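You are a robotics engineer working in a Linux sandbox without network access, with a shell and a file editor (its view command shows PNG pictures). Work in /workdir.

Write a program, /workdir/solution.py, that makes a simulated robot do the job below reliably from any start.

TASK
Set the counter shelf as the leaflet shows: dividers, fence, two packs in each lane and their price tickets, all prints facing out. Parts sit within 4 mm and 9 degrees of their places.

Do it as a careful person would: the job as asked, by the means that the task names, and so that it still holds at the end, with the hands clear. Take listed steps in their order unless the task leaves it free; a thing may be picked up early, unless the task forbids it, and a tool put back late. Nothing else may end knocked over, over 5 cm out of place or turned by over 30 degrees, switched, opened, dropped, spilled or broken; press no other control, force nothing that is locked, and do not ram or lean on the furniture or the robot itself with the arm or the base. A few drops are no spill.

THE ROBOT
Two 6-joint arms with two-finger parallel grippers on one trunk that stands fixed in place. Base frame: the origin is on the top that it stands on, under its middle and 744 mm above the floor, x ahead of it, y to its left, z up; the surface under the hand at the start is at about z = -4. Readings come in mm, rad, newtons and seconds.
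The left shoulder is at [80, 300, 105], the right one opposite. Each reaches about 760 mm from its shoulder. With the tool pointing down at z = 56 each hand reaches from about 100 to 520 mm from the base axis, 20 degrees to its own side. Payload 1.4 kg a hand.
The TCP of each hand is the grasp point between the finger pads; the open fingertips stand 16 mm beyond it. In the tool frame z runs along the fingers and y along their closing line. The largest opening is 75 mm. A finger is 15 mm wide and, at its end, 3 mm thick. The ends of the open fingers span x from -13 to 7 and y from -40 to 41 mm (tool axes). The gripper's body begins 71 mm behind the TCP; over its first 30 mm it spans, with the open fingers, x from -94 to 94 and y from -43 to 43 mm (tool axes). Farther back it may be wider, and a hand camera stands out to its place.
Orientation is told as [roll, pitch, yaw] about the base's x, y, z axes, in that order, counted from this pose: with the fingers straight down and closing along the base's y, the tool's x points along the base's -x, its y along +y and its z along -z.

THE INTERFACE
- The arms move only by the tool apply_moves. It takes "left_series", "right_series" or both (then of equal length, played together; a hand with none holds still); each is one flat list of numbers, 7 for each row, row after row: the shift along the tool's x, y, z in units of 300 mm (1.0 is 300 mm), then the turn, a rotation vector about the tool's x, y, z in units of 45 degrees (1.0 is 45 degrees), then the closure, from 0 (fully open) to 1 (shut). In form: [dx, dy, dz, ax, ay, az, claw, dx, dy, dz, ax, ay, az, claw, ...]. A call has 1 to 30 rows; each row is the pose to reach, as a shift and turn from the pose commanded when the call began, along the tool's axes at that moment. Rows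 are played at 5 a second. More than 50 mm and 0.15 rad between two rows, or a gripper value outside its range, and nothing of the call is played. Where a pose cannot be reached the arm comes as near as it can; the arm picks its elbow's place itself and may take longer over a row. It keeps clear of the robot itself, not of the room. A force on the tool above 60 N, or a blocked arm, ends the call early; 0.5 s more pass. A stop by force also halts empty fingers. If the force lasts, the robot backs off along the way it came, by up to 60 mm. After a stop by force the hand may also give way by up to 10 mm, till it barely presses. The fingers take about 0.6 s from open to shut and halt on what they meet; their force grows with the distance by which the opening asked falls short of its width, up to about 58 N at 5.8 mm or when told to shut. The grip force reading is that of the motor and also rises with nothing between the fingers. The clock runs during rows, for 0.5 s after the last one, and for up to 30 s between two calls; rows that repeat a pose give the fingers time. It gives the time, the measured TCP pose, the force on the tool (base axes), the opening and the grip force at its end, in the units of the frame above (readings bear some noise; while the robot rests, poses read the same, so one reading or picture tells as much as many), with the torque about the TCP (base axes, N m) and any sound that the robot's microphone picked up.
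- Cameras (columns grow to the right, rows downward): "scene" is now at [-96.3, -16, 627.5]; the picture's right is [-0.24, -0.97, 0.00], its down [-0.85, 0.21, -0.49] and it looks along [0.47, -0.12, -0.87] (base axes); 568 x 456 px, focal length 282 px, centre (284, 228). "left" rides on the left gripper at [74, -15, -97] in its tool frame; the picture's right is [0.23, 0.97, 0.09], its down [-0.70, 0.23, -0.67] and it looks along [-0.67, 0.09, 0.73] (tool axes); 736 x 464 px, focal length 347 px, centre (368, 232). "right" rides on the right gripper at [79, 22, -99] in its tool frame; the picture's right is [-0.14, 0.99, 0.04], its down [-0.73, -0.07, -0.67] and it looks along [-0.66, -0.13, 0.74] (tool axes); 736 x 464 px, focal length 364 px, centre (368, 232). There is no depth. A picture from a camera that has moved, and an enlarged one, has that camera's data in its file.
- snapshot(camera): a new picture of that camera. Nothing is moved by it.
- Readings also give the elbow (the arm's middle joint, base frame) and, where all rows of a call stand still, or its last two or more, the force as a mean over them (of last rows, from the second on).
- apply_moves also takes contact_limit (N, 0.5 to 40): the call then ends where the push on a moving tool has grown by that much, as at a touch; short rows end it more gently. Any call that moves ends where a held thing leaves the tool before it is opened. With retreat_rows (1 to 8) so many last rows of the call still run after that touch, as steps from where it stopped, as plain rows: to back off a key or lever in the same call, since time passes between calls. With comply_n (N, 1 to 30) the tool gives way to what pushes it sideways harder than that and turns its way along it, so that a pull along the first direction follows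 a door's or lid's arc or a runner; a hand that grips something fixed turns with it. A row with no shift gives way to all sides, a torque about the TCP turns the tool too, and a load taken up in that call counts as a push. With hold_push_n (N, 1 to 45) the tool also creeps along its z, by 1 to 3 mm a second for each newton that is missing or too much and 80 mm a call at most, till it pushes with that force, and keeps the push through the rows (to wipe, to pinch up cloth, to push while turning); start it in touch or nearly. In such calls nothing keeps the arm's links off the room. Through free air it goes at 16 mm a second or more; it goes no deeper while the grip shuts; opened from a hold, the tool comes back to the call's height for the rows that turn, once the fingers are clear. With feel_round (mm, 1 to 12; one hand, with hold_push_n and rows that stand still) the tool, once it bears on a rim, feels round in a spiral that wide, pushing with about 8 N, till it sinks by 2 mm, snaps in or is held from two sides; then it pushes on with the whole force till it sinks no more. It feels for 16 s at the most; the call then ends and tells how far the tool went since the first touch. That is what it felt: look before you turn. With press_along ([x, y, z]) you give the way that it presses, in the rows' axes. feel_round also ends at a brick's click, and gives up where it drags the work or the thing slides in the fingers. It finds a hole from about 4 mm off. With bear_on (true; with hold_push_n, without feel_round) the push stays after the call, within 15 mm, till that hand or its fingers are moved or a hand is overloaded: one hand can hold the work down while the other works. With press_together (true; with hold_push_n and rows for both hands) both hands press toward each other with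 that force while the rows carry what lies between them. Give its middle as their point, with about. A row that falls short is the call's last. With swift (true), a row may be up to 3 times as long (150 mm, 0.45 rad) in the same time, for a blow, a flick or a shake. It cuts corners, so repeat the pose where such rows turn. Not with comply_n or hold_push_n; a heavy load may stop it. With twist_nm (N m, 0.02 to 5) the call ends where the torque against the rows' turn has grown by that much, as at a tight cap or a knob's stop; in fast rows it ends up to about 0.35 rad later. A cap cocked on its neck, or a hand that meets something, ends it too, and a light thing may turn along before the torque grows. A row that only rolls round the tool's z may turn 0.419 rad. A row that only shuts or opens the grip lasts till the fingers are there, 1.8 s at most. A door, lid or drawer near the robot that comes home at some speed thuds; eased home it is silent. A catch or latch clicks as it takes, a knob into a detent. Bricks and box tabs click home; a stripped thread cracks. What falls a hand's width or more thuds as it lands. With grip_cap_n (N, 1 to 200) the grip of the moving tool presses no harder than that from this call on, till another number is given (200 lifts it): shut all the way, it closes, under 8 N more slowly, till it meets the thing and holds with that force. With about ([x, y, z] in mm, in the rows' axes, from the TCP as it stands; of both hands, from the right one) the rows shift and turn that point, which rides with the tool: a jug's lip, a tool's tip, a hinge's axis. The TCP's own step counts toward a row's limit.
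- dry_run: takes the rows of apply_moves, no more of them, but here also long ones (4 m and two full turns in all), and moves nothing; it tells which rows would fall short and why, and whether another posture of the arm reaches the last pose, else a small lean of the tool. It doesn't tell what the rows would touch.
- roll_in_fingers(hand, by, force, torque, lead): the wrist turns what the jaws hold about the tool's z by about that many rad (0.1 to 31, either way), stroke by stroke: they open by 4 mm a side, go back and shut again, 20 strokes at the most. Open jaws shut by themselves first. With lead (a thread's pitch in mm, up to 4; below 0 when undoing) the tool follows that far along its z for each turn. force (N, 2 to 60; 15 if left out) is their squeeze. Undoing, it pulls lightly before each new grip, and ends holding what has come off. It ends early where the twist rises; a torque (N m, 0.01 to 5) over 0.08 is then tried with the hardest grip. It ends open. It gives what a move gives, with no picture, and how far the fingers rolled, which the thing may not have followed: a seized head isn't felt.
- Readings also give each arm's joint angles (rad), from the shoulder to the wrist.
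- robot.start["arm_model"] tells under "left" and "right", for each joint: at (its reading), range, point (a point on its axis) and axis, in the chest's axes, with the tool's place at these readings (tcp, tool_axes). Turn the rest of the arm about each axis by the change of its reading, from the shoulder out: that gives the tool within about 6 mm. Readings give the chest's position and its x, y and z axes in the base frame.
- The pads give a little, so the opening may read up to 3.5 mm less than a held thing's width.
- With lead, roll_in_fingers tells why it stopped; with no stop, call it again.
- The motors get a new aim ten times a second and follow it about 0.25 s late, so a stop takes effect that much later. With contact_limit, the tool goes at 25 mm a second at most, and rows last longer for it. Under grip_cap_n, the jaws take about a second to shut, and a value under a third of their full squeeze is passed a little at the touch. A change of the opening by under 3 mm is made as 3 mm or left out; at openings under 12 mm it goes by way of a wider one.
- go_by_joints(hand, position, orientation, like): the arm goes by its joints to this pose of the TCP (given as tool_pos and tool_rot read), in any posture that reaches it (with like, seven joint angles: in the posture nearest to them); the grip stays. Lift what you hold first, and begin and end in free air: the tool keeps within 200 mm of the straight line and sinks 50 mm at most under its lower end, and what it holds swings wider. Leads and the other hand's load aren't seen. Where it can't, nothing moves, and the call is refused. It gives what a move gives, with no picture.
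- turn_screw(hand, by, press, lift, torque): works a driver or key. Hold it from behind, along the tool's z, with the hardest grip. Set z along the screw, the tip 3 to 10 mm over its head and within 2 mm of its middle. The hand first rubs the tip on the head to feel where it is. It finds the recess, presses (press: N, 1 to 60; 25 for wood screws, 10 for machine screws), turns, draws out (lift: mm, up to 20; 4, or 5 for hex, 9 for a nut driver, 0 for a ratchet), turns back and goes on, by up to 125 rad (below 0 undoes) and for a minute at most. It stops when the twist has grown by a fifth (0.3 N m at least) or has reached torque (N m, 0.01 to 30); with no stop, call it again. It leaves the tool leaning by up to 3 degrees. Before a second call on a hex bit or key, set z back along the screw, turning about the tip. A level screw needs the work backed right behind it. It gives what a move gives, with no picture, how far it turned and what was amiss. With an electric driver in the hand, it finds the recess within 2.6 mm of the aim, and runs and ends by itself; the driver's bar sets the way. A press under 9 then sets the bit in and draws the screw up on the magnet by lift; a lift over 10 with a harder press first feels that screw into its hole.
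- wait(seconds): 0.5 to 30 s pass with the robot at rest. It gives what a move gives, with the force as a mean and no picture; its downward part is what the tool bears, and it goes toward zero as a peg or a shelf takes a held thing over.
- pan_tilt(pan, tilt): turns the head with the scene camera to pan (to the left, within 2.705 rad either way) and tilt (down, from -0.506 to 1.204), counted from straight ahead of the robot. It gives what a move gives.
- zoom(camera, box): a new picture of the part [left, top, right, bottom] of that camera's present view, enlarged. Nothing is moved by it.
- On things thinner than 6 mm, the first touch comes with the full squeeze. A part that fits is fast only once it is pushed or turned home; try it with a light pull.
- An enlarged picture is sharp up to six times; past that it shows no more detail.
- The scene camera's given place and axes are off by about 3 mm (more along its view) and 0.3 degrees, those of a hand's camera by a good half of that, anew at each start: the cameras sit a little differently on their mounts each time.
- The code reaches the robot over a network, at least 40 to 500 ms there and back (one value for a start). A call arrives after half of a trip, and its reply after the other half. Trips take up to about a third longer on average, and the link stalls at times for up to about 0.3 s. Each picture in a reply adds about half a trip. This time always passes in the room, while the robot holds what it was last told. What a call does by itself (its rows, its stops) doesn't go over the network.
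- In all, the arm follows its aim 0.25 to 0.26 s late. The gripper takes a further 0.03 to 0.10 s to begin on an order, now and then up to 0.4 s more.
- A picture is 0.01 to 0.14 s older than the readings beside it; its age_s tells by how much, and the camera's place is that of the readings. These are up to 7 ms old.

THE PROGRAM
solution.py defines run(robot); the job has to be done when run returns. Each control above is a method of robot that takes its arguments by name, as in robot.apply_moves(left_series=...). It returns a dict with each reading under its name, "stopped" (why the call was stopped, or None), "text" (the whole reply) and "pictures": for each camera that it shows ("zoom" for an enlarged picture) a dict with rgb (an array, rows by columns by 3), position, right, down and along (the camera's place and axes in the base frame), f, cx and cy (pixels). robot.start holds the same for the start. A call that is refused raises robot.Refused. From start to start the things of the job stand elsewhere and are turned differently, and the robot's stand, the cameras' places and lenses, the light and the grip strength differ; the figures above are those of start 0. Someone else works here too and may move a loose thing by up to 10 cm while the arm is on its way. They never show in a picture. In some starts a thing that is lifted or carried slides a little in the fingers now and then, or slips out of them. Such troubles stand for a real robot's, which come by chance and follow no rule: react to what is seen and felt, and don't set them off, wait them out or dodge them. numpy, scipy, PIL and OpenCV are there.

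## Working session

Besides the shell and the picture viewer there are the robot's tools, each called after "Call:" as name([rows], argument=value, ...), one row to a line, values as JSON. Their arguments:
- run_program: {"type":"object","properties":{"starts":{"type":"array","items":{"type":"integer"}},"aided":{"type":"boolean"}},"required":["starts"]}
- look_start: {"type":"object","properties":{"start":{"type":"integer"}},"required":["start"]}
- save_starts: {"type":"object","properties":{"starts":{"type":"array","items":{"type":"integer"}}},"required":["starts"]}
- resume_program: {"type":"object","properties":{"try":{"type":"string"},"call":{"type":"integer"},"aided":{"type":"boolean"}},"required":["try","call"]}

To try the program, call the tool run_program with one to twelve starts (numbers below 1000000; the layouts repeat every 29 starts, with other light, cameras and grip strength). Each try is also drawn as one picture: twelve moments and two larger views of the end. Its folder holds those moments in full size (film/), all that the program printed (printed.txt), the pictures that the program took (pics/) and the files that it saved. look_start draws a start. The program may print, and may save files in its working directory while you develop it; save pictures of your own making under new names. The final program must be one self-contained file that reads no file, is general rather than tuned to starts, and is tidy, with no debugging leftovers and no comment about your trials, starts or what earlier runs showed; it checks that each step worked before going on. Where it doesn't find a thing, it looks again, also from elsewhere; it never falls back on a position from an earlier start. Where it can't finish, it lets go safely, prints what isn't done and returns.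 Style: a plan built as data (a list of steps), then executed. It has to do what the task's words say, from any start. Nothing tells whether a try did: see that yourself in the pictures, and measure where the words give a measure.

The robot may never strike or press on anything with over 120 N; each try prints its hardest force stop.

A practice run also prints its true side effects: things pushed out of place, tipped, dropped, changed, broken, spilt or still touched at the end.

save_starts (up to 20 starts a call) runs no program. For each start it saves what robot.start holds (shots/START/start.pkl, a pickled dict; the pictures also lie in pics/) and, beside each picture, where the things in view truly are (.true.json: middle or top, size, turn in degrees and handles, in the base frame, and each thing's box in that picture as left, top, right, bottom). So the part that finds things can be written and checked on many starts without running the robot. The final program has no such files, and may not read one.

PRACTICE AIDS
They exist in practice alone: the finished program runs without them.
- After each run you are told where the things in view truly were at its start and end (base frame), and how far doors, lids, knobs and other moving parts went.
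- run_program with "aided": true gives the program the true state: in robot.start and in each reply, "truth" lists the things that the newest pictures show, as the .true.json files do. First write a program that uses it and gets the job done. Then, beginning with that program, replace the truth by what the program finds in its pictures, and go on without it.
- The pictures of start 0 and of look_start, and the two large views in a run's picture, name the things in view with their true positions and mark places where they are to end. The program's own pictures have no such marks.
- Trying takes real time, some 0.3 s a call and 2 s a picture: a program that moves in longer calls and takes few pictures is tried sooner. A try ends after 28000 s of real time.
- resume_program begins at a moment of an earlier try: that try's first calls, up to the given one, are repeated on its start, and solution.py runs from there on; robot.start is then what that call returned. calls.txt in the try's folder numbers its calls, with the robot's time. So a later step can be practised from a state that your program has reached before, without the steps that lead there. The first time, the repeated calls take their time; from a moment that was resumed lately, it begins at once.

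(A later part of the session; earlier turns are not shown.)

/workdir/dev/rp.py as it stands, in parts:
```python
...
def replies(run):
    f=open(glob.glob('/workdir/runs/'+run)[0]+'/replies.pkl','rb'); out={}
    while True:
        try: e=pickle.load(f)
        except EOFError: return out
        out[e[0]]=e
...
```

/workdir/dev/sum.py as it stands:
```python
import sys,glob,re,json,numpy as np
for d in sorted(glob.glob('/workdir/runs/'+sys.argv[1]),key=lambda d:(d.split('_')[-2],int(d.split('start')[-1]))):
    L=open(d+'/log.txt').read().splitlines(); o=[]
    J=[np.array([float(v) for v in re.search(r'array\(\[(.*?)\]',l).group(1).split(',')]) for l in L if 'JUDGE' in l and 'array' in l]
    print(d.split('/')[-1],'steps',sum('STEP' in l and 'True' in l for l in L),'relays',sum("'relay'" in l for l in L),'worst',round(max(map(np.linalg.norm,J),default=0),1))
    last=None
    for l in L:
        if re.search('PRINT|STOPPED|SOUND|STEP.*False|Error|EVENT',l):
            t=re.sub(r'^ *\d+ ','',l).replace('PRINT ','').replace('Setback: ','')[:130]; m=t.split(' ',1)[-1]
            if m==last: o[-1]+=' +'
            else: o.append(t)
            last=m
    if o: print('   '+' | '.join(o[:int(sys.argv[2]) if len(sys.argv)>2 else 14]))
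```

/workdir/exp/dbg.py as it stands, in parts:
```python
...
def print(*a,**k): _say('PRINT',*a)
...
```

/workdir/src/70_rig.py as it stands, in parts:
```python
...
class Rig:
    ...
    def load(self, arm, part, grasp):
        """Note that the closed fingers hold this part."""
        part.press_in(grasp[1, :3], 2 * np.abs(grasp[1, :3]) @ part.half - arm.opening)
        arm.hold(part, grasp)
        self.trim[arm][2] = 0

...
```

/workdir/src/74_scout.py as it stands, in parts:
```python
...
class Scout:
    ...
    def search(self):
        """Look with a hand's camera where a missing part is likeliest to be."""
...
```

```bash
cd /workdir && awk '{c=substr($2,2)+0; if (c>=1960 && c<=2040) print}' runs/068_start203/log.txt | cut -c1-200; python3 - <<'E'
import pickle
f=open('/workdir/runs/068_start203/replies.pkl','rb')
while True:
    try: r=pickle.load(f)
    except EOFError: break
    if (1682<=r[0]<=1686 or 1985<=r[0]<=2033) and r[1] in('dry_run','apply_moves'):
        t=r[3]['text']; print(r[0],r[1],t[:330].replace('\n',' | ') if r[1]=='dry_run' or r[0]>2015 else '')
E
```

```text
  2298 c1960   locate r True s0.83/198 [ 0.9 -0.1 -0.3 -0.  -0.  -0.3]
  2301 c1961   open 21.0 21.1 0.1
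  2301 c1962   locate r True s0.84/198 [ 0.6 -0.1 -0.1 -0.1 -0.1 -0.3]
  2301 c1962   refit orange ticket True #272 s0.86/99 [ 0.3 -0.8  0.2 -0.  -0.  -0.3] front 0.9 False 
  2305 c1963   glide 5 off [ 1.   1.  -0.3] trim [-0.1  0.2  0. ]
  2305 c1964   locate r True s0.83/198 [ 0.2  0.8 -0.5 -0.1 -0.   0. ]
  2305 c1964   refit orange ticket True #273 s0.83/99 [ 0.   0.6 -0.  -0.   0.   0. ] front 0.9 False 
  2310 c1965   glide 5 off [-0.5 -0.1  0.6] trim [-0.4 -0.1  0.1]
  2310 c1966   locate r True s0.85/198 [ 0.  -0.2 -0.  -0.1 -0.  -0.1]
  2310 c1966   refit orange ticket True #274 s0.84/99 [-0.1 -0.4  0.2 -0.   0.  -0.1] front 0.9 False 
  2313 c1967   open 0 2.9 29.7
  2317 c1968   glide 6 off [ 0.3  0.2 -0.1] trim [-0.3 -0.   0. ]
  2324 c1973   locate r True s0.76/905 [ 1.1  0.6  2.2  0.2 -0.5  0. ]
  2324 c1975   locate r True s0.76/907 [ 0.4  0.2  1.   0.2 -0.3  0.1]
  2324 c1975   shelf r True #275 s0.72/466 [ 0.4  0.1  0.4  0.1 -0.1  0. ]
  2324 c1975   part [True, None] [ 0.  -0.  -0.  -0.  -0.1 -0. ]
  2324 c1975   hold ticket [-0.3 -0.   0.4 -0.  -0.2 -0. ] foot [ 2.   1.  38.9 -0.6  0.  -0.1] ERR [-0.1  0.8 -0.8] t1 F [0.9, -0.7, 3.4]
  2332 c1976   glide 6 off [-0.   0.2  0. ] trim [-0.4 -0.1  0.1]
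  2332 c1978   locate r True s0.78/757 [-1.   0.1 -1.4  0.   0.3  0.2]
  2332 c1978   shelf r True #276 s0.73/355 [-0.8  0.  -1.1  0.1  0.2  0.1]
  2332 c1978   part [True, None] [ 0.1 -0.  -0.  -0.1 -0.1 -0. ]
  2332 c1978   hold ticket [-0.2 -0.   0.4 -0.1 -0.2 -0. ] foot [-1.1 -0.4 16.7 -0.   0.2 -0.2] ERR [-0.2  0.5 -0.8] t0 F [0.0, -0.2, -0.1]
  2337 c1979   glide 4 off [-0.1 -0.6 -0.1] trim [-0.4 -0.2  0.1]
  2341 c1980   glide 4 off [ 0.8 -0.4  0.3] trim [-0.4 -0.2  0.1]
  2341 c1982   locate r True s0.79/584 [ 1.1 -0.   0.1 -0.1 -0.  -0.1]
  2341 c1982   shelf r True #277 s0.76/297 [ 0.8 -0.   0.1  0.1 -0.  -0.1]
  2341 c1982   part [True, None] [ 0.1 -0.  -0.  -0.1 -0.1 -0. ]
  2341 c1982   hold ticket [-0.2 -0.   0.4 -0.1 -0.2 -0. ] foot [-0.   0.1 -0.8 -0.2  0.2 -0.3] ERR [-0.2  1.  -1.1] t0 F [-2.3, -0.9, -1.1]
  2344 c1983   open 16.0 15.9 0.0
  2349 c1984   glide 11 off [-1.2 -0.1 -0.3] trim [-0.4 -0.2  0. ]
  2349 c1986   locate r True s0.73/956 [-0.4  0.2 -0.1 -0.1  0.1  0. ]
  2349 c1986   shelf r True #278 s0.68/591 [-0.2  0.1 -0.2 -0.   0.2 -0. ]
  2349 c1986   refit orange ticket True #279 s0.84/67 [-0.   0.2 -0.  -0.  -0.   0.1] front 0.9 [ 96.9 -56.2  31.2   0.    0.    0. ] ERR [-0.1  0.7 -0.3] t0
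  2349 c1986 STEP ticket orange True
  2354 c1988   locate r True s0.68/2195 [ 0.4  0.8 -0.4  0.1 -0.   0.2]
  2354 c1988   shelf r True #280 s0.62/1084 [ 0.4  0.6 -0.2  0.   0.   0.1]
  2362 c1991   refit divider True #281 s0.87/26 [-0. -0. -0.  0. -0.  0.] front 0.0 [ 0.1 21.9 36.7  0.1  0.1 90.2] ERR [ 0.6  0.7 -0.9] t0
  2362 c1991   refit divider True #282 s0.86/26 [-0. -0. -0.  0. -0.  0.] front 0.0 [ 64.8  21.3  36.6  -0.1   0.1 -89.8] ERR [ 0.5  0.6 -1. ] t0
  2362 c1991   refit divider True #283 s0.74/28 [-0. -0. -0.  0. -0.  0.] front 0.0 [-64.4  21.3  36.7  -0.    0.1 -89.9] ERR [ 0.7  0.6 -0.9] t0
  2362 c1991   refit fence True #284 s0.81/248 [-0.   0.1  0.  -0.  -0.  -0. ] front 0.0 [  0.8 -26.8  31.1   0.    0.1 180. ] ERR [-0.1  0.4 -0.5] t0
  2362 c1991   refit red pack True #285 s0.85/207 [ 0.  -0.1 -0.   0.   0.   0.1] front 3.5 [-96.8   1.   52.1   0.   -0.   -0.7] ERR [ 1.3 -0.2 -0.6] t0
  2362 c1991   refit orange pack True #286 s0.83/296 [-0.2  0.1  0.  -0.  -0.   0.2] front 5.6 [97.2  0.2 57.7  0.   0.  -0.5] ERR [ 1.2  0.5 -0. ] t0
  2362 c1991   refit yellow pack True #287 s0.82/234 [-0.2  0.1  0.   0.  -0.   0.2] front 5.3 [-32.1  42.3  59.6   0.    0.    0.3] ERR [ 1.2  0.2 -0.2] t0
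  2362 c1991   refit blue pack True #288 s0.87/246 [-0.2 -0.1  0.  -0.  -0.   0.6] front 3.4 [32.8  0.7 55.9  0.1 -0.  -0.5] ERR [0.5 0.5 0.1] t0
  2362 c1991   refit red pack True #289 s0.83/187 [0.1 0.1 0.  0.  0.  0.2] front 2.6 [-96.3  42.6  52.1  -0.   -0.1   0.1] ERR [ 0.6 -0.1 -0.7] t0
  2362 c1991   refit orange pack True #290 s0.82/278 [-0.3  0.1  0.   0.  -0.  -0. ] front 3.3 [96.5 40.6 57.7  0.   0.1  0.4] ERR [ 0.3  0.5 -0. ] t0
  2362 c1991   refit yellow pack True #291 s0.85/261 [-0.2 -0.   0.  -0.  -0.  -0.1] front 3.8 [-31.5  -0.2  59.6  -0.1   0.1   0.3] ERR [ 0.8  0.  -0.1] t0
  2362 c1991   refit blue pack True #292 s0.77/235 [-0.2  0.2  0.   0.1 -0.   0.3] front 11.4 [31.9 41.2 55.9 -0.   0.   0.1] ERR [ 0.4 -0.4  0.1] t0
  2362 c1991   refit red ticket True #293 s0.84/134 [-0.   0.  -0.   0.  -0.  -0.1] front 0.8 [-96.8 -56.1  31.2  -0.    0.   -0.2] ERR [ 0.3  0.3 -0.4] t0
  2362 c1991   refit orange ticket True #294 s0.84/134 [-0.3  0.1 -0.  -0.  -0.  -0.1] front 0.9 [ 97.2 -56.2  31.2   0.    0.   -0.1] 
  2362 c1991   refit blue ticket True #295 s0.87/134 [0.1 0.  0.  0.  0.  0.1] front 1.4 [ 32.9 -56.1  31.2  -0.    0.   -0.1] ERR [ 0.6  0.2 -0.4] t0
  2362 c2014 MOVE yellow ticket ('right', 'relay', 11.2, [151.0, -314.0], [272.0, 0.0], 'z', [-0.57, 0.0, -0.82], 'y', [0.0, 1.0, 0.0])
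  2385 c2018   locate r None #297 s0.95/47 [ 0.1  2.3  0.2  0.  -0.  -0. ]
  2388 c2019   open 17.1 15.9 0.2
  2388 c2020   locate r None #298 s0.95/47 [ 0.1  1.   0.1  0.  -0.  -0. ]
  2388 c2020   refit yellow ticket True #299 s0.96/47 [ 0.   0.6  0.1 -0.  -0.  -0.3] front 1.3 False ERR [ 0.9  0.2 -0.4] t0
  2390 c2021   glide 5 off [ 2.8 -1.9 16.4] trim [-0.4 -0.2  0. ]
  2390 c2021 PRINT Setback: the right arm: it fell short.
  2393 c2022   glide 11 off [-1.1 -1.5 -2. ] trim [-0.4 -0.2  0. ]
  2393 c2033 MOVE yellow ticket None
  2393 c2033 PRINT Setback: no way is found to bring the yellow ticket to its place.
1682 dry_run right hand would fall short: row 9, 10, 11 (row 9: the arm would meet the robot's body; short by 4.0 mm and 0.0 rad; no clear posture reaches the last pose from here; it does with the tool turned by [0.017, 0.227, 0.122] rad about the base axes)
1683 dry_run right hand would fall short: row 9, 10, 11 (row 9: the arm would meet the robot's body; short by 10.0 mm and 0.017 rad; no clear posture reaches the last pose from here; it does with the tool turned by [0.017, 0.244, 0.087] rad about the base axes)
1684 dry_run right hand would fall short: row 9, 10, 11 (row 9: the arm would meet the robot's body; short by 10.0 mm and 0.017 rad; no clear posture reaches the last pose from here; it does with the tool turned by [0.017, 0.244, 0.087] rad about the base axes)
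1685 dry_run every row is in reach
1686 dry_run right hand would fall short: row 10 (row 10: the arm would meet the robot's body; short by 3.0 mm and 0.017 rad; another posture of the arm reaches the last pose)
1987 apply_moves 
1989 apply_moves 
1990 apply_moves 
1994 dry_run right hand would fall short: row 9, 10, 11 (row 9: the arm would meet the robot's body; short by 4.0 mm and 0.0 rad; no clear posture reaches the last pose from here; it does with the tool turned by [0.017, 0.227, 0.122] rad about the base axes)
1995 dry_run right hand would fall short: row 9, 10, 11 (row 9: the arm would meet the robot's body; short by 4.0 mm and 0.0 rad; no clear posture reaches the last pose from here; it does with the tool turned by [0.017, 0.227, 0.122] rad about the base axes)
1996 dry_run every row is in reach
1997 dry_run right hand would fall short: row 9, 10, 11 (row 9: the arm would meet the robot's body; short by 5.0 mm and 0.017 rad; no clear posture reaches the last pose from here; it does with the tool turned by [0.017, 0.209, 0.14] rad about the base axes)
1998 dry_run every row is in reach
1999 dry_run right hand would fall short: row 9, 10, 11 (row 9: the arm would meet the robot's body; short by 5.0 mm and 0.017 rad; no clear posture reaches the last pose from here; it does with the tool turned by [0.017, 0.209, 0.14] rad about the base axes)
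2000 dry_run right hand would fall short: row 10 (row 10: the arm would meet the robot's body; short by 4.0 mm and 0.0 rad; no clear posture reaches the last pose from here; it does with the tool turned by [0.017, 0.192, 0.175] rad about the base axes)
2001 dry_run right hand would fall short: row 9, 10, 11 (row 9: the arm would meet the robot's body; short by 10.0 mm and 0.017 rad; no clear posture reaches the last pose from here; it does with the tool turned by [0.017, 0.244, 0.087] rad about the base axes)
2002 dry_run right hand would fall short: row 9, 10, 11 (row 9: the arm would meet the robot's body; short by 10.0 mm and 0.017 rad; no clear posture reaches the last pose from here; it does with the tool turned by [0.017, 0.244, 0.087] rad about the base axes)
2003 dry_run every row is in reach
2004 dry_run right hand would fall short: row 9, 10, 11 (row 9: the arm would meet the robot's body; short by 4.0 mm and 0.017 rad; no clear posture reaches the last pose from here; it does with the tool turned by [0.017, 0.227, 0.122] rad about the base axes)
2005 dry_run every row is in reach
2006 dry_run right hand would fall short: row 9, 10, 11 (row 9: the arm would meet the robot's body; short by 4.0 mm and 0.017 rad; no clear posture reaches the last pose from here; it does with the tool turned by [0.017, 0.227, 0.122] rad about the base axes)
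2007 dry_run every row is in reach
2008 dry_run every row is in reach
2009 dry_run every row is in reach
2010 dry_run every row is in reach
2011 dry_run every row is in reach
2012 dry_run every row is in reach
2013 dry_run every row is in reach
2014 dry_run every row is in reach
2015 apply_moves 
2016 apply_moves time: 2384.6 | left_tool_pos: [275.6, 297.5, 678.6] | left_tool_rot: [3.134, -0.705, 3.136] | left_force: [0.6, -0.4, 1.7] | left_wrist_torque: [0.02, 0.03, -0.04] | left_gripper_width: 59.8 | left_grasp_force: 0.1 | left_joint angles: [0.005, -0.592, 0.0, 1.489, -0.192, 1.564, 0.0] | left_elbow: [-67.0, 300.9, 324.0] | right_tool_pos: [139.4, -3
2019 apply_moves time: 2387.6 | left_tool_pos: [275.6, 297.5, 678.6] | left_tool_rot: [3.134, -0.705, 3.136] | left_force: [0.2, -0.9, 1.6] | left_mean force: [0.36, -0.94, 1.57] | left_wrist_torque: [0.01, 0.07, -0.01] | left_gripper_width: 59.8 | left_grasp_force: 0.0 | left_joint angles: [0.005, -0.592, 0.0, 1.489, -0.192, 1.564, 0.0] | left_elbow: [-67.0, 300
2021 apply_moves time: 2389.7 | left_tool_pos: [275.6, 297.5, 678.6] | left_tool_rot: [3.134, -0.705, 3.136] | left_force: [1.0, -1.3, 2.2] | left_wrist_torque: [-0.01, 0.07, -0.02] | left_gripper_width: 59.8 | left_grasp_force: 0.1 | left_joint angles: [0.005, -0.592, 0.0, 1.489, -0.192, 1.564, 0.0] | left_elbow: [-67.0, 300.9, 324.0] | right_tool_pos: [139.3, -
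2022 apply_moves time: 2393.1 | left_tool_pos: [275.6, 297.5, 678.6] | left_tool_rot: [3.134, -0.705, 3.136] | left_force: [1.0, -1.1, 1.7] | left_wrist_torque: [0.0, 0.04, -0.02] | left_gripper_width: 59.8 | left_grasp_force: 0.1 | left_joint angles: [0.005, -0.592, 0.0, 1.489, -0.192, 1.564, 0.0] | left_elbow: [-67.0, 300.9, 324.0] | right_tool_pos: [136.5, -32
2025 dry_run right hand would fall short: row 9, 10, 11 (row 9: the arm would meet the robot's body; short by 7.0 mm and 0.017 rad; no clear posture reaches the last pose from here; it does with the tool turned by [0.017, 0.192, 0.175] rad about the base axes)
2026 dry_run right hand would fall short: row 9, 10, 11 (row 9: the arm would meet the robot's body; short by 14.0 mm and 0.017 rad; no clear posture reaches the last pose from here; it does with the tool turned by [0.017, 0.244, 0.087] rad about the base axes)
2027 dry_run right hand would fall short: row 9, 10, 11 (row 9: the arm would meet the robot's body; short by 14.0 mm and 0.017 rad; no clear posture reaches the last pose from here; it does with the tool turned by [0.017, 0.244, 0.087] rad about the base axes)
2028 dry_run right hand would fall short: row 9, 10 (row 9: the arm would meet the robot's body; short by 4.0 mm and 0.0 rad; no clear posture reaches the last pose from here; it does with the tool turned by [0.017, 0.227, 0.122] rad about the base axes)
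2029 dry_run right hand would fall short: row 9, 10, 11 (row 9: the arm would meet the robot's body; short by 4.0 mm and 0.0 rad; no clear posture reaches the last pose from here; it does with the tool turned by [0.017, 0.227, 0.122] rad about the base axes)
2030 dry_run every row is in reach
2031 dry_run right hand would fall short: row 9, 10, 11 (row 9: the arm would meet the robot's body; short by 5.0 mm and 0.017 rad; no clear posture reaches the last pose from here; it does with the tool turned by [0.017, 0.209, 0.14] rad about the base axes)
2032 dry_run every row is in reach
2033 dry_run right hand would fall short: row 9, 10, 11 (row 9: the arm would meet the robot's body; short by 5.0 mm and 0.017 rad; no clear posture reaches the last pose from here; it does with the tool turned by [0.017, 0.209, 0.14] rad about the base axes)
```

```bash
cd /workdir && cat src/75_work.py
```

```text
# ---------------------------------------------------------------------------
# Taking and placing
# ---------------------------------------------------------------------------

GRIP_FORCE, NO_CAP = {"pack": 12, "divider": 35, "fence": 45, "ticket": 30}, 200
# Light cartons dent at a few newtons, and a cap on the grip is passed at the touch. They are pinched with this force.
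LIGHT_CARTONS, PINCH = ("red pack", "orange pack"), 6.5
# The fingers' least step. They make it, and press no further, when they are asked for a little less.
FINGER_STEP = 3.0
# From this height on a part is so far in its slot that it slides home when it is let go.
SLIDES_HOME = {"divider": 6.0, "fence": 6.5, "ticket": 3.5}
# Where to aim, along and across a part, at each try to set it down.
AIMS = np.array([(0, 0, 0), (0, 0, 0), (0, 1.2, 0), (0, -1.2, 0), (1.8, 0, 0), (-1.8, 0, 0)])


class Worker(Scout):
    """Carries out moves."""

    def __init__(self, robot):
        super().__init__(robot)
        self.move = None
        self.way_out = None  # the shift that frees the hand, while it is among things

    @property
    def is_holding(self):
        return any(arm.part for arm in self.rig.arms)

    def postures(self, site):
        postures = site.postures(self.move.arm, self.move.grip, margin=0.02, lean=0.1)
        if postures is None:
            raise Setback(f"the {self.move.arm.hand} arm can't reach")
        return postures

    def open_to(self, opening):
        part = self.move.part
        is_exact = str(part) in LIGHT_CARTONS and opening > 0
        self.rig.open_to(self.move.arm, opening, NO_CAP if is_exact else GRIP_FORCE[part.kind])

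    def open_at(self, site):
        """Open the fingers as far as the room at this site allows."""
        arm, part, width = self.move.arm, self.move.part, self.move.grip.width
        low, high = self.postures(site)[:2]
        if site.seat is None and part.kind != "pack":  # the rack below the fingertips is not in their way
            low = low + (high - low) / 4
        space = Room(self.world, arm, [part]).gaps([low, high], width + LEAST_PLAY)[:, 1].min()
        self.open_to(width + np.clip(space + LEAST_PLAY / 2, LEAST_PLAY, MOST_PLAY))

    def fingers_hold(self):
        arm, width = self.move.arm, self.move.grip.width
        return arm.grip_force > LEAST_HOLD and max(1.5, width / 2 - 3) < arm.opening < width + 3

    def find_again(self, spread=1.5):
        """Check that the part to be taken is where the move has it."""
        arm, part, planned = self.move.arm, self.move.part, self.move.part.at
        view = self.look(arm)
        if (not self.refit(part, [view], spread)
                and self.refit(part, [view, self.scene_view_of(part, planned)], spread) is False):
            self.world.lose(part)
            raise Setback(f"the {part} is not where it was")
        self.world.note_facing(view, [part])
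        if gap(planned, part.at)[1] > 1:
            raise Setback(f"the {part} faces the other way")

    def close_in(self, shift, across, check):
        """Bring the fingers so far from their grip, looking and checking after each approach."""
        arm, part, aim = self.move.arm, self.move.part, self.move.grip.tool @ self.move.source.slant
        for _ in range(3):
            self.rig.settle(arm, self.line(arm, shifted(part.at @ aim, shift), FINGERTIP, 4))
            check()
            off = np.abs((inverse(arm.tool()) @ shifted(part.at @ aim, shift))[:3, 3]) / (3, across, 2.5)
            if off.max() < 1:
                break
        if off.max() > 3:
            raise Setback(f"the fingers don't get round the {part}")

    def take(self, move):
        """Go to a part, close in on it by the hand's camera, grip it and lift it clear."""
        arm, part = move.arm, move.part
        self.move = move
        self.arrive(arm, self.postures(move.source)[1])
        self.open_at(move.source)
        self.find_again(3.5)
        self.way_out = move.source.way_out(move.grip)
        self.close_in(move.source.way_out(move.grip, 6), 2, self.find_again)
        if part.kind == "pack":
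            self.close_in(0 * UP, 1.3, self.find_again)
        else:  # a plate that tips against a finger must not be followed; the closing fingers right it
            self.close_in(0 * UP, 4, lambda: self.refit(part, [self.look(arm)], 1.5))
        self.close_on_part()
        tool = arm.tool()
        self.rig.settle(arm, self.line(arm, shifted(tool, move.source.entry), self.foot, 3))
        self.rig.follow(arm, self.line(arm, shifted(tool, move.source.hover), self.foot, 8))
        self.way_out = None

    def touch_at(self, opening):
        """Come to about this opening by the fingers' least step. Returns the opening that this step aims at."""
        arm = self.move.arm
        self.open_to(opening + 2.5 * FINGER_STEP)
        self.open_to(opening + FINGER_STEP)
        before = arm.opening
        for share in (0.77, 0.87, 0.95):
            with suppress(Setback):  # the robot may take so light a touch for a lost hold
                self.open_to(before - share * FINGER_STEP)
            if arm.opening < before - 0.6 or arm.grip_force > 1:
                break
        return before - FINGER_STEP

    def pinch(self):
        """Try narrower and narrower openings on a light carton, till it is held or it begins to give."""
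        arm, opening, last_force = self.move.arm, self.move.grip.width + 0.5, 0
        for _ in range(6):
            opening = self.touch_at(opening) - (PINCH - arm.grip_force) / 5
            if arm.grip_force > PINCH - 1.5 or min(arm.grip_force, last_force) > 2.5:
                break
            last_force = arm.grip_force

    def clamp(self):
        """Shut the fingers on the part. If their tips meet the slot that a plate stands in, try a little higher."""
        arm = self.move.arm
        self.open_to(0)
        if self.move.part.kind != "pack" and arm.opening > self.move.grip.width + 3:
            self.open_at(self.move.source)
            self.rig.glide(arm, self.line(arm, shifted(arm.tool(), 3 * UP), FINGERTIP, 3))
            self.open_to(0)

    def close_on_part(self):
        """The fingers bring the part into their middle plane, and leave it as it lies in that plane."""
        arm, part, planned = self.move.arm, self.move.part, inverse(self.move.grip.tool)
        if str(part) in LIGHT_CARTONS:
            self.pinch()
        else:
            self.clamp()
        seen = inverse(arm.tool()) @ part.at
        self.world.put(part, None)
        if not self.fingers_hold():
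            self.open_at(self.move.source)
            raise Setback(f"the fingers missed the {part}")
        swing = vector_of(seen[:3, :3] @ planned[:3, :3].T)[1]
        self.rig.load(arm, part, pose(seen[:3, 3] * (1, 0, 1), rot_y(swing) @ planned[:3, :3]))

    @property
    def foot(self):
        """The middle of the held part's underside, in the tool's frame."""
        return apply(self.move.arm.held(), -UP * self.move.part.half[2])

    def views_at(self, site):
        """The hand's view and the scene camera's view of a site."""
        if site.seat is None:
            return [self.look(self.move.arm), self.scene_view_of(self.move.part, site.at)]
        scene = self.world.balance(self.watch_shelf())
        return [self.look_at_shelf(self.move.arm), scene]

    def check_hold(self, views=None):
        """Measure where the held part is."""
        arm = self.move.arm
        verdicts = arm.watch_part(*(views or self.views_at(self.move.target)), bodies(self.world.known))
        if not self.fingers_hold() or (False in verdicts and True not in verdicts):
            raise Setback(f"the {arm.part} is not seen in the fingers")

    def show_part(self):
        """Hold the part up to the scene camera, and measure there how it sits in the fingers."""
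        arm, part, scene = self.move.arm, self.move.part, View(self.rig.pictures["scene"], blockers=POLE)
        outline = apply(arm.held(), part.shape.lines(part.scale)[::4, :3])

        def merit(q):
            tool = arm.tool(q)
            body = arm_body(arm.hand, q) + gripper_body(arm.opening, arm.mount[:3, 3]).placed(tool)
            squareness = abs(unit(scene.eye - tool[:3, 3]) @ tool[:3, 1])
            return scene.sees(apply(tool, outline), body, 20).mean() * min(squareness, 0.6)

        self.go(arm, next(self.lookouts(arm, merit), (0, READY))[1])
        self.check_hold([self.look(arm), self.scene_view_of(part, arm.tool() @ arm.held())])

    def goal(self, shift):
        """The pose of the tool that has the held part so far from its target."""
        site = self.move.target
        at = site.at if site.seat is None else self.world.shelf.at @ site.seat
        return shifted(at @ inverse(self.move.arm.held()), shift)

    def misses(self, shift):
        """How far each corner of the held part's foot is off this goal: along, across and up."""
        arm = self.move.arm
        corners = apply(arm.held(), SIGNS[::2] * arm.part.half)
        return (apply(arm.tool(), corners) - apply(self.goal(shift), corners)) @ self.move.target.at[:3, :3]

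    def glide_to(self, shift):
        """Bring the held part so far from its target. Returns how far above that the hand stays."""
        return self.rig.glide(self.move.arm, self.line(self.move.arm, self.goal(shift), self.foot, 2.5))[2]

    def line_up(self, aside):
        """Bring the held part over its entry, till the cameras show it there."""
        arm, site = self.move.arm, self.move.target
        for _ in range(4):
            self.rig.settle(arm, self.line(arm, self.goal(site.entry + aside), self.foot, 4))
            self.check_hold()
            if np.all(np.abs(self.misses(site.entry + aside)) < ((1.3, 1.0, 4) if site.slotted else (2, 2, 5))):
                break
        self.way_out = site.entry

    def lower(self, aside, *depths):
        """Lower the held part till it bears, to each of these depths below its target in turn."""
        start = self.move.target.entry[2]
        for height in (*np.linspace(start, -depths[0], 2 + int(start / 11))[1:-1], *np.negative(depths)):
            lag = self.glide_to(height * UP + aside)
            if lag > 6 or (self.move.target.slotted and height + lag < 1.5):
                break
        return height + lag

    def push_into_slot(self, aside):
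        self.lower(aside, 1, 4)
        self.check_hold()
        return self.misses(0 * UP)[:, 2].max() < SLIDES_HOME[self.move.part.kind]

    def stand_on_table(self, aside):
        height = self.lower(aside, 1, 5, 9, 13)
        self.glide_to(height * UP + aside)
        return height < 10

    def stand_in_lane(self, aside):
        if self.lower(aside, -2) > 7:
            return False
        shift = aside + 2 * UP
        for _ in range(2):
            self.check_hold()
            for _ in range(5):
                off = self.move.target.at[:3, :3] @ self.misses(1.2 * UP).mean(axis=0)
                if np.linalg.norm(off[:2]) < 1 and off[2] < 2:
                    break
                shift = shift - 0.4 * off.clip(-2, 2)
                self.glide_to(shift)
        return np.all(np.abs(self.misses(0 * UP).mean(axis=0)) < (2, 2, 4.5))

    def set_down(self, aside):
        """Bring the held part from its entry to rest. Returns whether it got there."""
        site = self.move.target
        if site.seat is None:
            return self.stand_on_table(aside)
        return self.push_into_slot(aside) if site.slotted else self.stand_in_lane(aside)

    def leave(self, move):
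        """Carry the held part to the move's target, set it down there, let go and see that it stays."""
        site, self.move = move.target, move
        self.arrive(move.arm, self.postures(site)[3])
        self.check_hold()
        for aside in AIMS @ site.at[:3, :3].T:
            self.line_up(aside)
            if self.set_down(aside):
                return self.let_go()
        raise Setback(f"the {move.part} doesn't go into its place")

    def let_go(self):
        """Open the fingers, draw them out, and see that the part has stayed."""
        world, arm, part, site = self.world, self.move.arm, self.move.part, self.move.target
        tool, grasp, spread = arm.tool(), arm.held(), 0.7 if site.slotted else 1.5
        meant, left = self.goal(0 * UP) @ grasp, tool @ grasp
        self.open_at(site)
        self.rig.unload(arm)
        world.put(part, meant)
        guesses = [meant] + site.slotted * part.ways_to_rest(left)[:1]
        self.way_out = None
        self.rig.glide(arm, self.line(arm, shifted(tool, site.way_out(self.move.grip)), FINGERTIP, 3))
        views = self.views_at(site)
        if not any(self.refit(part, some, spread, guesses) for some in (views, views[:1])):
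            self.catch_if_clinging(grasp)
            views = self.look_closer(part, spread, guesses)
        world.note_facing(views[0], [part])

    def catch_if_clinging(self, grasp):
        """A light part may cling to a finger and come away with the hand. Then it is gripped again."""
        part = self.move.part
        self.open_to(0)
        if self.fingers_hold():
            self.world.put(part, None)
            self.rig.load(self.move.arm, part, grasp)
            raise Setback(f"the {part} has clung to the fingers")

    def lay_down(self):
        """Lower the held part till it bears on whatever is below, let go and withdraw."""
        arm = self.move.arm
        tool, part = arm.tool(), arm.part
        for depth in np.arange(10, tool[2, 3] - TABLE, 10):
            if self.rig.glide(arm, self.line(arm, shifted(tool, -UP * depth), FINGERTIP, 3))[2] > 6:
                break
        part.last = arm.tool() @ arm.held()
        self.open_to(self.move.grip.width + LEAST_PLAY)
        self.rig.unload(arm)
        self.rig.glide(arm, self.line(arm, shifted(arm.tool(), UP * 45), FINGERTIP, 3))

    def back_off(self):
        """After a setback, see whether the part is still held, and draw the hand out from among the things."""
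        if self.move is None:
            return
        arm, way, self.way_out = self.move.arm, self.way_out, None
        self.move.part.failed_grips.append(self.move.grip)
        if arm.part and not self.fingers_hold():
            print(f"The {arm.part} has slipped out of the fingers.")
            arm.part.last = arm.tool() @ arm.held()
            self.rig.unload(arm)
        with suppress(Setback):
            if way is not None:
                self.rig.glide(arm, self.line(arm, shifted(arm.tool(), way), FINGERTIP, 3))
```

```bash
cd /workdir && cat src/22_things.py
```

```text
# ---------------------------------------------------------------------------
# The things of the job
# ---------------------------------------------------------------------------
# Sizes are in mm at scale 1. Seen from its front, a thing's x runs to the right, y away
# and z up. A part's origin is its middle; the shelf's and the leaflet's lie on the table.

COLOURS = ("red", "orange", "yellow", "blue")
PACK_HEIGHT = {"red": 78, "orange": 90, "yellow": 94, "blue": 86}
PLATE_SIZE = {"divider": (84, 4, 46), "fence": (270, 4, 34), "ticket": (46, 4, 34), "sign": (124.5, 3, 112)}
LANE_PITCH, SHELF_FLOOR, SEAT_LEVEL, SHELF_TOP, RACK_FLOOR, RACK_TOP = 68.0, 15.0, 16.0, 128.0, 6.0, 19.0
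DIVIDER_Y, FENCE_Y, TICKET_Y, BACK_ROW_Y, FRONT_ROW_Y = 21.4, -28.6, -59.1, 43.5, 0.5
SLOT_DEPTH = {"divider": 12.0, "fence": 12.0, "ticket": 9.0}
FENCE_STRIPE = ((10.1, 1), (14.4, -1))
LEAFLET_LEAN, LEAFLET_FOOT = math.radians(30), 4.5
# The turns in which a box rests on a face.
UPRIGHT, UPSIDE_DOWN = np.eye(3), np.diag([-1.0, 1.0, -1.0])
LYING = [turn(side * math.pi / 2).round() for turn in (rot_x, rot_y) for side in (-1, 1)]
RESTS = [UPRIGHT, *LYING, UPSIDE_DOWN]
HALF_TURN, HEADSTAND = pose(rotation=rot_z(math.pi)), pose(rotation=UPSIDE_DOWN)


def rest_of(at):
    return max(RESTS, key=lambda rest: rest[2] @ at[2, :3])


def lean_of(at):
    """The turn that would lay the uppermost face of a box in this pose level."""
    return np.cross(at[:3, :3] @ rest_of(at)[2], UP)


def shelf_shape():
    """The empty shelf: floor, back wall with its header, side walls, slots and guides."""
    shape = Shape(boxes([(-142.8, 142.8), (-69, 69), (3, SHELF_FLOOR)],
                        [(-139.5, 139.5), (65, 68.7), (SHELF_FLOOR, SHELF_TOP)]), spacing=3.5)

    def slot(x, y, half, top):
        shape.body += boxes([(x - half - 4.2, x + half + 4.2), (y - 6.6, y + 6.6), (SHELF_FLOOR, top)])
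        own = len(shape.body) - 1
        for out, z, bright, lean, within in ((4.2, top, -1, 0, -1), (1.75, top, 1, 0, own), (0, top - 3.2, 1, 1, own)):
            a, b = half + out, 2.4 + out
            for side in (-1, 1):
                shape.edge((x - a, y + side * b, z), (x + a, y + side * b, z), (0, side * bright, lean),
                           (0, -0.8 * side * lean, 0.6 * lean), within)
                shape.edge((x + side * a, y - b, z), (x + side * a, y + b, z), (side * bright, 0, lean),
                           (-0.8 * side * lean, 0, 0.6 * lean), within)

    slot(0, FENCE_Y, 135.8, 28.1)
    for lane in range(4):
        slot((lane - 1.5) * LANE_PITCH, TICKET_Y, 23.6, 25.1)
    shape.edge((-142.8, -69, SHELF_FLOOR), (142.8, -69, SHELF_FLOOR), (0, 1, 0), (0, -1, 0))
    for y in (65, 68.7):
        for z in (104.4, SHELF_TOP):
            shape.edge((-139.5, y, z), (139.5, y, z))
    for side in (-1, 1):
        shape.edge((-142.8, side * 69, 3), (142.8, side * 69, 3))
        for z in (3, SHELF_FLOOR):
            shape.edge((side * 142.8, -69, z), (side * 142.8, 69, z))
        for y in (65, 68.7):
            shape.edge((side * 139.5, y, 75), (side * 139.5, y, SHELF_TOP))
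        shape.body += boxes([(side * 134, side * 138), (-21.9, 65), (SHELF_FLOOR, 50)])
        shape.body += boxes([(-2, 2), (0, 84), (-25, 0)]).placed(pose((side * 136, -21.9, 50), rot_x(0.28)))
        for x, bright in ((134, side), (138, -side)):
            shape.edge((side * x, -21.9, 50), (side * x, 65, 75), (bright, 0, 0))
            shape.edge((side * x, -21.9, 28), (side * x, -21.9, 50))
    for x in (-LANE_PITCH, 0, LANE_PITCH):
        shape.body += boxes([(x - 4.5, x + 4.5), (56, 65), (SHELF_FLOOR, 43)],
                            [(x - 4.5, x + 4.5), (-21, -11), (SHELF_FLOOR, 28)])
    return shape


def leaflet_shape():
    """The leaflet: its outline and the frames of its pictures."""
    shape = Shape(boxes([(-210, 210), (0.5, 3), (0, 300)]), spacing=6.0)
    for x in (-210, 210):
        shape.edge((x, 0, 0), (x, 0, 300))
    for x in (-201, -100.5, 0, 100.5, 201):
        shape.edge((x, 0, 7), (x, 0, 269.5))
    for half, z in ((210, 0), (201, 138.5), (201, 269.5), (210, 300)):
        shape.edge((-half, 0, z), (half, 0, z))
    return shape


def box_shape(size, rounding=0.0):
    """A box; one whose upper corners are rounded is white, and its top is brighter than what lies beside it."""
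    half = np.array(size) / 2 - 0.15
    shape = Shape(Boxes((0, 0, 0), np.eye(3), half), faint=rounding > 0)
    for corner in SIGNS * half:
        for k in np.flatnonzero((corner < 0) & (half > rounding * (corner[2] > 0))):
            way, end = np.eye(3)[k], corner * (1 - 2 * np.eye(3)[k])
            bright = (0, -np.sign(corner[1]) * (rounding > 0 and k == 0 and corner[2] > 0), 0)
            shape.edge(corner + way * rounding * (corner[2] > 0), end - way * rounding * (end[2] > 0), bright)
    for corner in SIGNS[1::2] if rounding else ():
        normals = corner * [(math.cos(angle), 0, math.sin(angle)) for angle in np.radians((9, 27, 45, 63, 81))]
        arc = corner * (half - (rounding, 0, rounding)) + rounding * normals
        for a, b in zip(arc, arc[1:]):
            shape.edge(a, b, facing=(0, corner[1], 0), within=0)
        for point, normal in zip(arc, normals) if corner[1] < 0 else ():
            shape.edge(point, point * (1, -1, 1), facing=normal, within=0, contour=True)
    return shape


class Thing:
    """A thing and what is known of it."""

    def __init__(self, kind, colour=None, at=None, scale=1.0):
        self.kind, self.colour, self.at, self.scale = kind, colour, at, scale
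        self.paint = colour or ("green" if kind in ("fence", "sign", "shelf") else "white")
        self.hue, self.failed_grips, self.not_at = None, [], []
        self.front, self.top = 0.0, math.inf  # how sure it is which side is its front, and which its top
        self.last = None  # where it was before it got lost
        self.seat = None  # its pose in the shelf's frame, once it is in there
        self.give = np.zeros(3)  # how far it is pressed in along each axis
        self.likenesses = (np.eye(4), HALF_TURN) if kind in ("divider", "fence") else (np.eye(4),)
        if kind in ("shelf", "leaflet"):
            self.shape = shelf_shape() if kind == "shelf" else leaflet_shape()
        else:
            self.size = PLATE_SIZE.get(kind) or (52, 38, PACK_HEIGHT[colour])
            self.shape = box_shape(self.size, 8.5 * (kind == "divider"))
        if kind == "fence":
            for side, (z, bright) in itertools.product((-1, 1), FENCE_STRIPE):
                self.shape.edge((-134, 1.85 * side, z), (134, 1.85 * side, z), (0, 0, bright), (0, side, 0))

    def __str__(self):
        return f"{self.colour} {self.kind}" if self.colour in COLOURS else self.kind

    @property
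    def half(self):
        return self.shape.body.halves[0] * self.scale

    def body(self, at=None):
        return self.shape.body.placed(self.at if at is None else at, self.scale)

    def ways_to_rest(self, at):
        """The poses that it may have there: in a slot, a plate is home, or rides on the rim with one end."""
        if self.seat is None or self.kind not in SLOT_DEPTH or rest_of(at) is not UPRIGHT:
            return [at]
        home = pose((*at[:2, 3], TABLE + SEAT_LEVEL * self.scale + self.half[2]), rot_z(yaw_of(at)))
        rise = SLOT_DEPTH[self.kind] * self.scale / 2
        return [home, *(home @ pose(UP * rise, rot_y(end * rise / self.half[0])) for end in (-1, 1))]

    def press_in(self, axis, by):
        """Note that a carton has become so much narrower along this axis."""
        if self.kind == "pack":
            self.give = np.maximum(self.give + by * np.abs(axis).round(), 0)
            self.shape = box_shape(self.size - self.give / self.scale)


def bodies(things, but=()):
    return joined(thing.body() for thing in things if thing.at is not None and thing not in but)
```

```bash
cd /workdir && python3 - <<'E'
import glob,re,collections
R=collections.defaultdict(list)
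for f in sorted(glob.glob('runs/0[4-6]*/log.txt')):
    s=int(f.split('start')[1].split('/')[0])
    for l in open(f):
        m=re.search(r"MOVE (.*?) \('(\w+)', '(\w+)', ([\d.]+), \[(.*?)\]",l)
        if m:
            c=float(m[4])-(5 if m[3]=='relay' and 'pack' not in m[1] else 1.5 if m[3]=='relay' else 0)
            if c>5.5: R[s%29].append((m[1],m[2][0],m[3][0],round(c,1),m[5],s))
        elif 'MOVE' in l and 'None' in l: R[s%29].append((l.split('MOVE')[1].strip(),s))
for k in sorted(R):
    print(k)
    for e in sorted(set(R[k]),key=str): print('    ',*e)
E
cat dev/p1.py; python3 dev/sum.py '068_*' 24 | cut -c1-250; grep PRINT runs/068_start208/log.txt
```

```text
0
     orange pack r s 5.6 294.0, -462.0 58
     red pack r r 6.5 287.0, -1.0 116
     yellow ticket None 203
     yellow ticket None 58
     yellow ticket None 87
     yellow ticket r r 5.9 142.0, -314.0 87
     yellow ticket r r 6.2 151.0, -314.0 203
     yellow ticket r r 7.2 146.0, -314.0 58
     yellow ticket r r 7.3 146.0, -314.0 58
     yellow ticket r r 8.3 146.0, -314.0 58
1
     yellow ticket None 88
     yellow ticket r r 5.7 188.0, -63.0 88
2
     divider None 89
     orange pack r r 6.2 489.0, -175.0 118
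     orange pack r r 7.0 279.0, -544.0 205
     orange pack r s 6.1 490.0, -176.0 118
     orange pack r s 7.5 490.0, -176.0 118
     red pack r s 11.6 406.0, -380.0 118
     red pack r s 12.8 406.0, -380.0 118
     red pack r s 14.4 406.0, -380.0 118
     red pack r s 15.9 399.0, -384.0 118
     red pack r s 17.4 397.0, -383.0 118
     red pack r s 18.9 405.0, -380.0 118
     red pack r s 20.4 405.0, -380.0 118
     red pack r s 21.9 405.0, -379.0 118
     red pack r s 23.3 405.0, -380.0 118
     red pack r s 6.8 406.0, -380.0 118
     red pack r s 8.4 405.0, -380.0 118
     red pack r s 9.8 406.0, -380.0 118
4
     yellow pack r r 10.9 198.0, 0.0 62
     yellow pack r r 5.7 289.0, -384.0 62
5
     blue pack l r 5.6 498.0, 60.0 63
     blue pack l r 7.0 494.0, 63.0 208
     orange pack l r 8.0 563.0, 391.0 208
8
     orange pack l r 10.6 32.0, 431.0 66
     orange pack l r 11.0 32.0, 431.0 66
     orange pack l r 11.2 31.0, 435.0 66
     orange pack l r 12.1 33.0, 431.0 66
     orange pack l r 12.5 33.0, 431.0 66
     orange pack l r 12.7 32.0, 431.0 66
     orange pack l r 13.6 34.0, 430.0 66
     orange pack l r 14.2 33.0, 431.0 66
     orange pack l r 14.4 33.0, 430.0 66
     orange pack l r 15.8 34.0, 429.0 66
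     orange pack l r 8.1 31.0, 433.0 66
     red pack l r 5.7 480.0, 14.0 66
     red pack r r 11.7 386.0, -61.0 66
     red pack r r 12.8 385.0, -61.0 66
     red pack r r 14.8 383.0, -60.0 66
     red pack r r 15.0 375.0, -51.0 66
     red pack r r 16.3 383.0, -59.0 66
     red pack r r 16.6 374.0, -50.0 66
     red pack r r 17.8 381.0, -58.0 66
     red pack r r 18.1 374.0, -51.0 66
     red pack r r 19.4 377.0, -53.0 66
     red pack r r 20.9 378.0, -54.0 66
     red pack r r 5.8 386.0, -61.0 66
17
     divider None 75
22
     orange pack l r 10.1 70.0, -86.0 80
     orange pack l r 5.6 416.0, 62.0 109
     orange pack l r 5.9 405.0, 160.0 51
     orange pack l r 6.2 414.0, 60.0 109
     orange pack l r 7.4 412.0, 60.0 109
     orange pack l r 7.6 70.0, -86.0 80
     orange pack r r 6.7 414.0, 59.0 109
     orange pack r r 7.1 413.0, 60.0 109
     orange pack r r 7.6 413.0, 60.0 109
     red pack l r 6.7 226.0, 686.0 109
     red pack l r 6.8 228.0, 490.0 80
     red pack l s 6.0 213.0, 486.0 80
23
     orange pack l r 10.6 346.0, 174.0 110
     orange pack l r 5.8 146.0, 590.0 110
     orange pack l r 6.0 341.0, 184.0 110
     orange pack l r 6.1 348.0, 189.0 110
     orange pack l r 6.4 460.0, 102.0 110
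     orange pack l r 7.9 461.0, 103.0 110
     orange pack l r 9.1 208.0, 607.0 110
     orange pack l r 9.1 456.0, 108.0 110
     orange pack l r 9.6 174.0, 122.0 110
     red pack r r 5.7 212.0, -440.0 110
     red pack r r 5.8 225.0, -441.0 110
     red pack r r 5.9 190.0, -408.0 110
     red pack r s 6.2 239.0, -464.0 110
27
     red pack l s 5.9 117.0, 127.0 114
     red pack l s 6.2 124.0, 132.0 114
     red pack l s 6.4 433.0, 489.0 114
     red pack l s 6.6 111.0, 122.0 114
     red pack l s 7.0 432.0, 488.0 114
     red pack l s 7.4 116.0, 125.0 114
     red pack l s 7.9 434.0, 490.0 114
28
     blue pack r r 5.6 368.0, -463.0 57
     blue pack r r 7.6 336.0, -449.0 57
from s3 import *
def setup(s):
    W=pickle.load(open(f'dev/cache/w{s}.pkl','rb')); v=sview(s); TT=tthings(v,s); d=(W.shelf.at-TT[0].at)[:3,3]
    for t in TT[1:]:
        P=[p for p in W.parts if (t.kind,t.colour)==(p.kind,p.colour)]
        if not P: continue
        p=min(P,key=lambda p:40 if p.at is None else np.linalg.norm((t.at-p.at)[:2,3]+d[:2]))
        p.at=shifted(t.at,d); p.at[2,3]=TABLE+p.half[2]+6*p.scale*(p.kind!='pack')
    st=pickle.load(open(f'shots/{s}/start.pkl','rb'))
    arms=[Arm(h,inverse(forward(h,qread(st,h)))@camera_pose(st['pictures'][h]),lambda a,q:Room(W,a).gaps([q],20)[0,4]>7) for h in HANDS]
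    for a in arms: a.q=PARKED
    return W,arms
if __name__=='__main__':
  for s in map(int,sys.argv[1:]):
    W,arms=setup(s); o=f'{s:2d} {math.degrees(yaw_of(W.shelf.at)):4.0f} '; t0=time.time()
    for st in build_plan(W.lanes):
        P=[p for p in W.parts if (p.kind,p.colour)==(st.kind,st.colour) and p.seat is None]; o+=st.kind[0]
        for n in range(3):
            m=choose_move(W,arms,P,st.seat(P[0]))
            if m is None: o+='NONE'; p=P[0]; break
            p=m.part; p.at=m.target.at; o+=m.arm.hand[0].upper()
            for a in arms: a.q=PARKED
            m.arm.q=m.target.postures(m.arm,m.grip,.05)[1]
            if m.target.seat is not None: o+=f'{m.cost:.0f}'; break
        o+=' '; p.seat=st.seat(p); W.move_shelf(W.shelf.at)
    print(o,round(time.time()-t0),flush=True)
068_start129 steps 16 relays 3 worst 63.7
   c383 STOPPED stopped in row 3 (right hand): the held thing left the tool; the commanded pose is now the measured one | c1232 The shelf is set as the leaflet shows.
068_start133 steps 16 relays 2 worst 3.9
   c456 STOPPED stopped in row 3 (right hand): the held thing left the tool; the commanded pose is now the measured one | c1191 The shelf is set as the leaflet shows.
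068_start135 steps 16 relays 3 worst 2.4
   c745 the orange pack is not where it was. | c932 STOPPED stopped in row 3 (right hand): the held thing left the tool; the commanded pose is now the measured one + | c1466 The shelf is set as the leaflet shows.
068_start200 steps 16 relays 3 worst 1.3
   c466 STOPPED stopped in row 3 (left hand): the held thing left the tool; the commanded pose is now the measured one | c926 STOPPED stopped in row 3 (right hand): the held thing left the tool; the commanded pose is now the measured one + | c1405 Th
068_start201 steps 17 relays 2 worst 2.0
   c654 STOPPED stopped in row 2 (right hand): the held thing left the tool; the commanded pose is now the measured one | c1424 The shelf is set as the leaflet shows.
068_start202 steps 16 relays 4 worst 2.5
   c2112 The shelf is set as the leaflet shows.
068_start203 steps 15 relays 6 worst 277.2
   c432 STOPPED stopped in row 3 (right hand): the held thing left the tool; the commanded pose is now the measured one + | c1686 no way is found to bring the yellow ticket to its place. + + + + | c1714 STEP ticket yellow False | c2021 the right arm:
068_start204 steps 16 relays 3 worst 2.1
   c1911 The shelf is set as the leaflet shows.
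068_start205 steps 16 relays 5 worst 63.9
   c526 STOPPED stopped in row 6 (right hand): the held thing left the tool; the commanded pose is now the measured one + | c955 STOPPED stopped in row 4 (right hand): the held thing left the tool; the commanded pose is now the measured one | c955 th
068_start206 steps 16 relays 5 worst 1.9
   c1764 The shelf is set as the leaflet shows.
068_start207 steps 16 relays 4 worst 3.2
   c800 STOPPED stopped in row 3 (left hand): the held thing left the tool; the commanded pose is now the measured one + | c1486 The shelf is set as the leaflet shows.
068_start208 steps 16 relays 7 worst 2.4
   c943 STOPPED stopped in row 4 (left hand): the held thing left the tool; the commanded pose is now the measured one | c943 the left arm: stopped in row 4 (left hand): the held thing left the tool; the commanded pose is now the measured one. | c943
   841 c943 PRINT Setback: the left arm: stopped in row 4 (left hand): the held thing left the tool; the commanded pose is now the measured one.
   841 c943 PRINT The red pack has slipped out of the fingers.
  1364 c1582 PRINT Setback: the left arm: stopped in row 8 (left hand): the held thing left the tool; the commanded pose is now the measured one.
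  1364 c1582 PRINT The orange pack has slipped out of the fingers.
  1989 c2078 PRINT Setback: the blue pack is not where it was.
  2946 c2580 PRINT The shelf is set as the leaflet shows.
```

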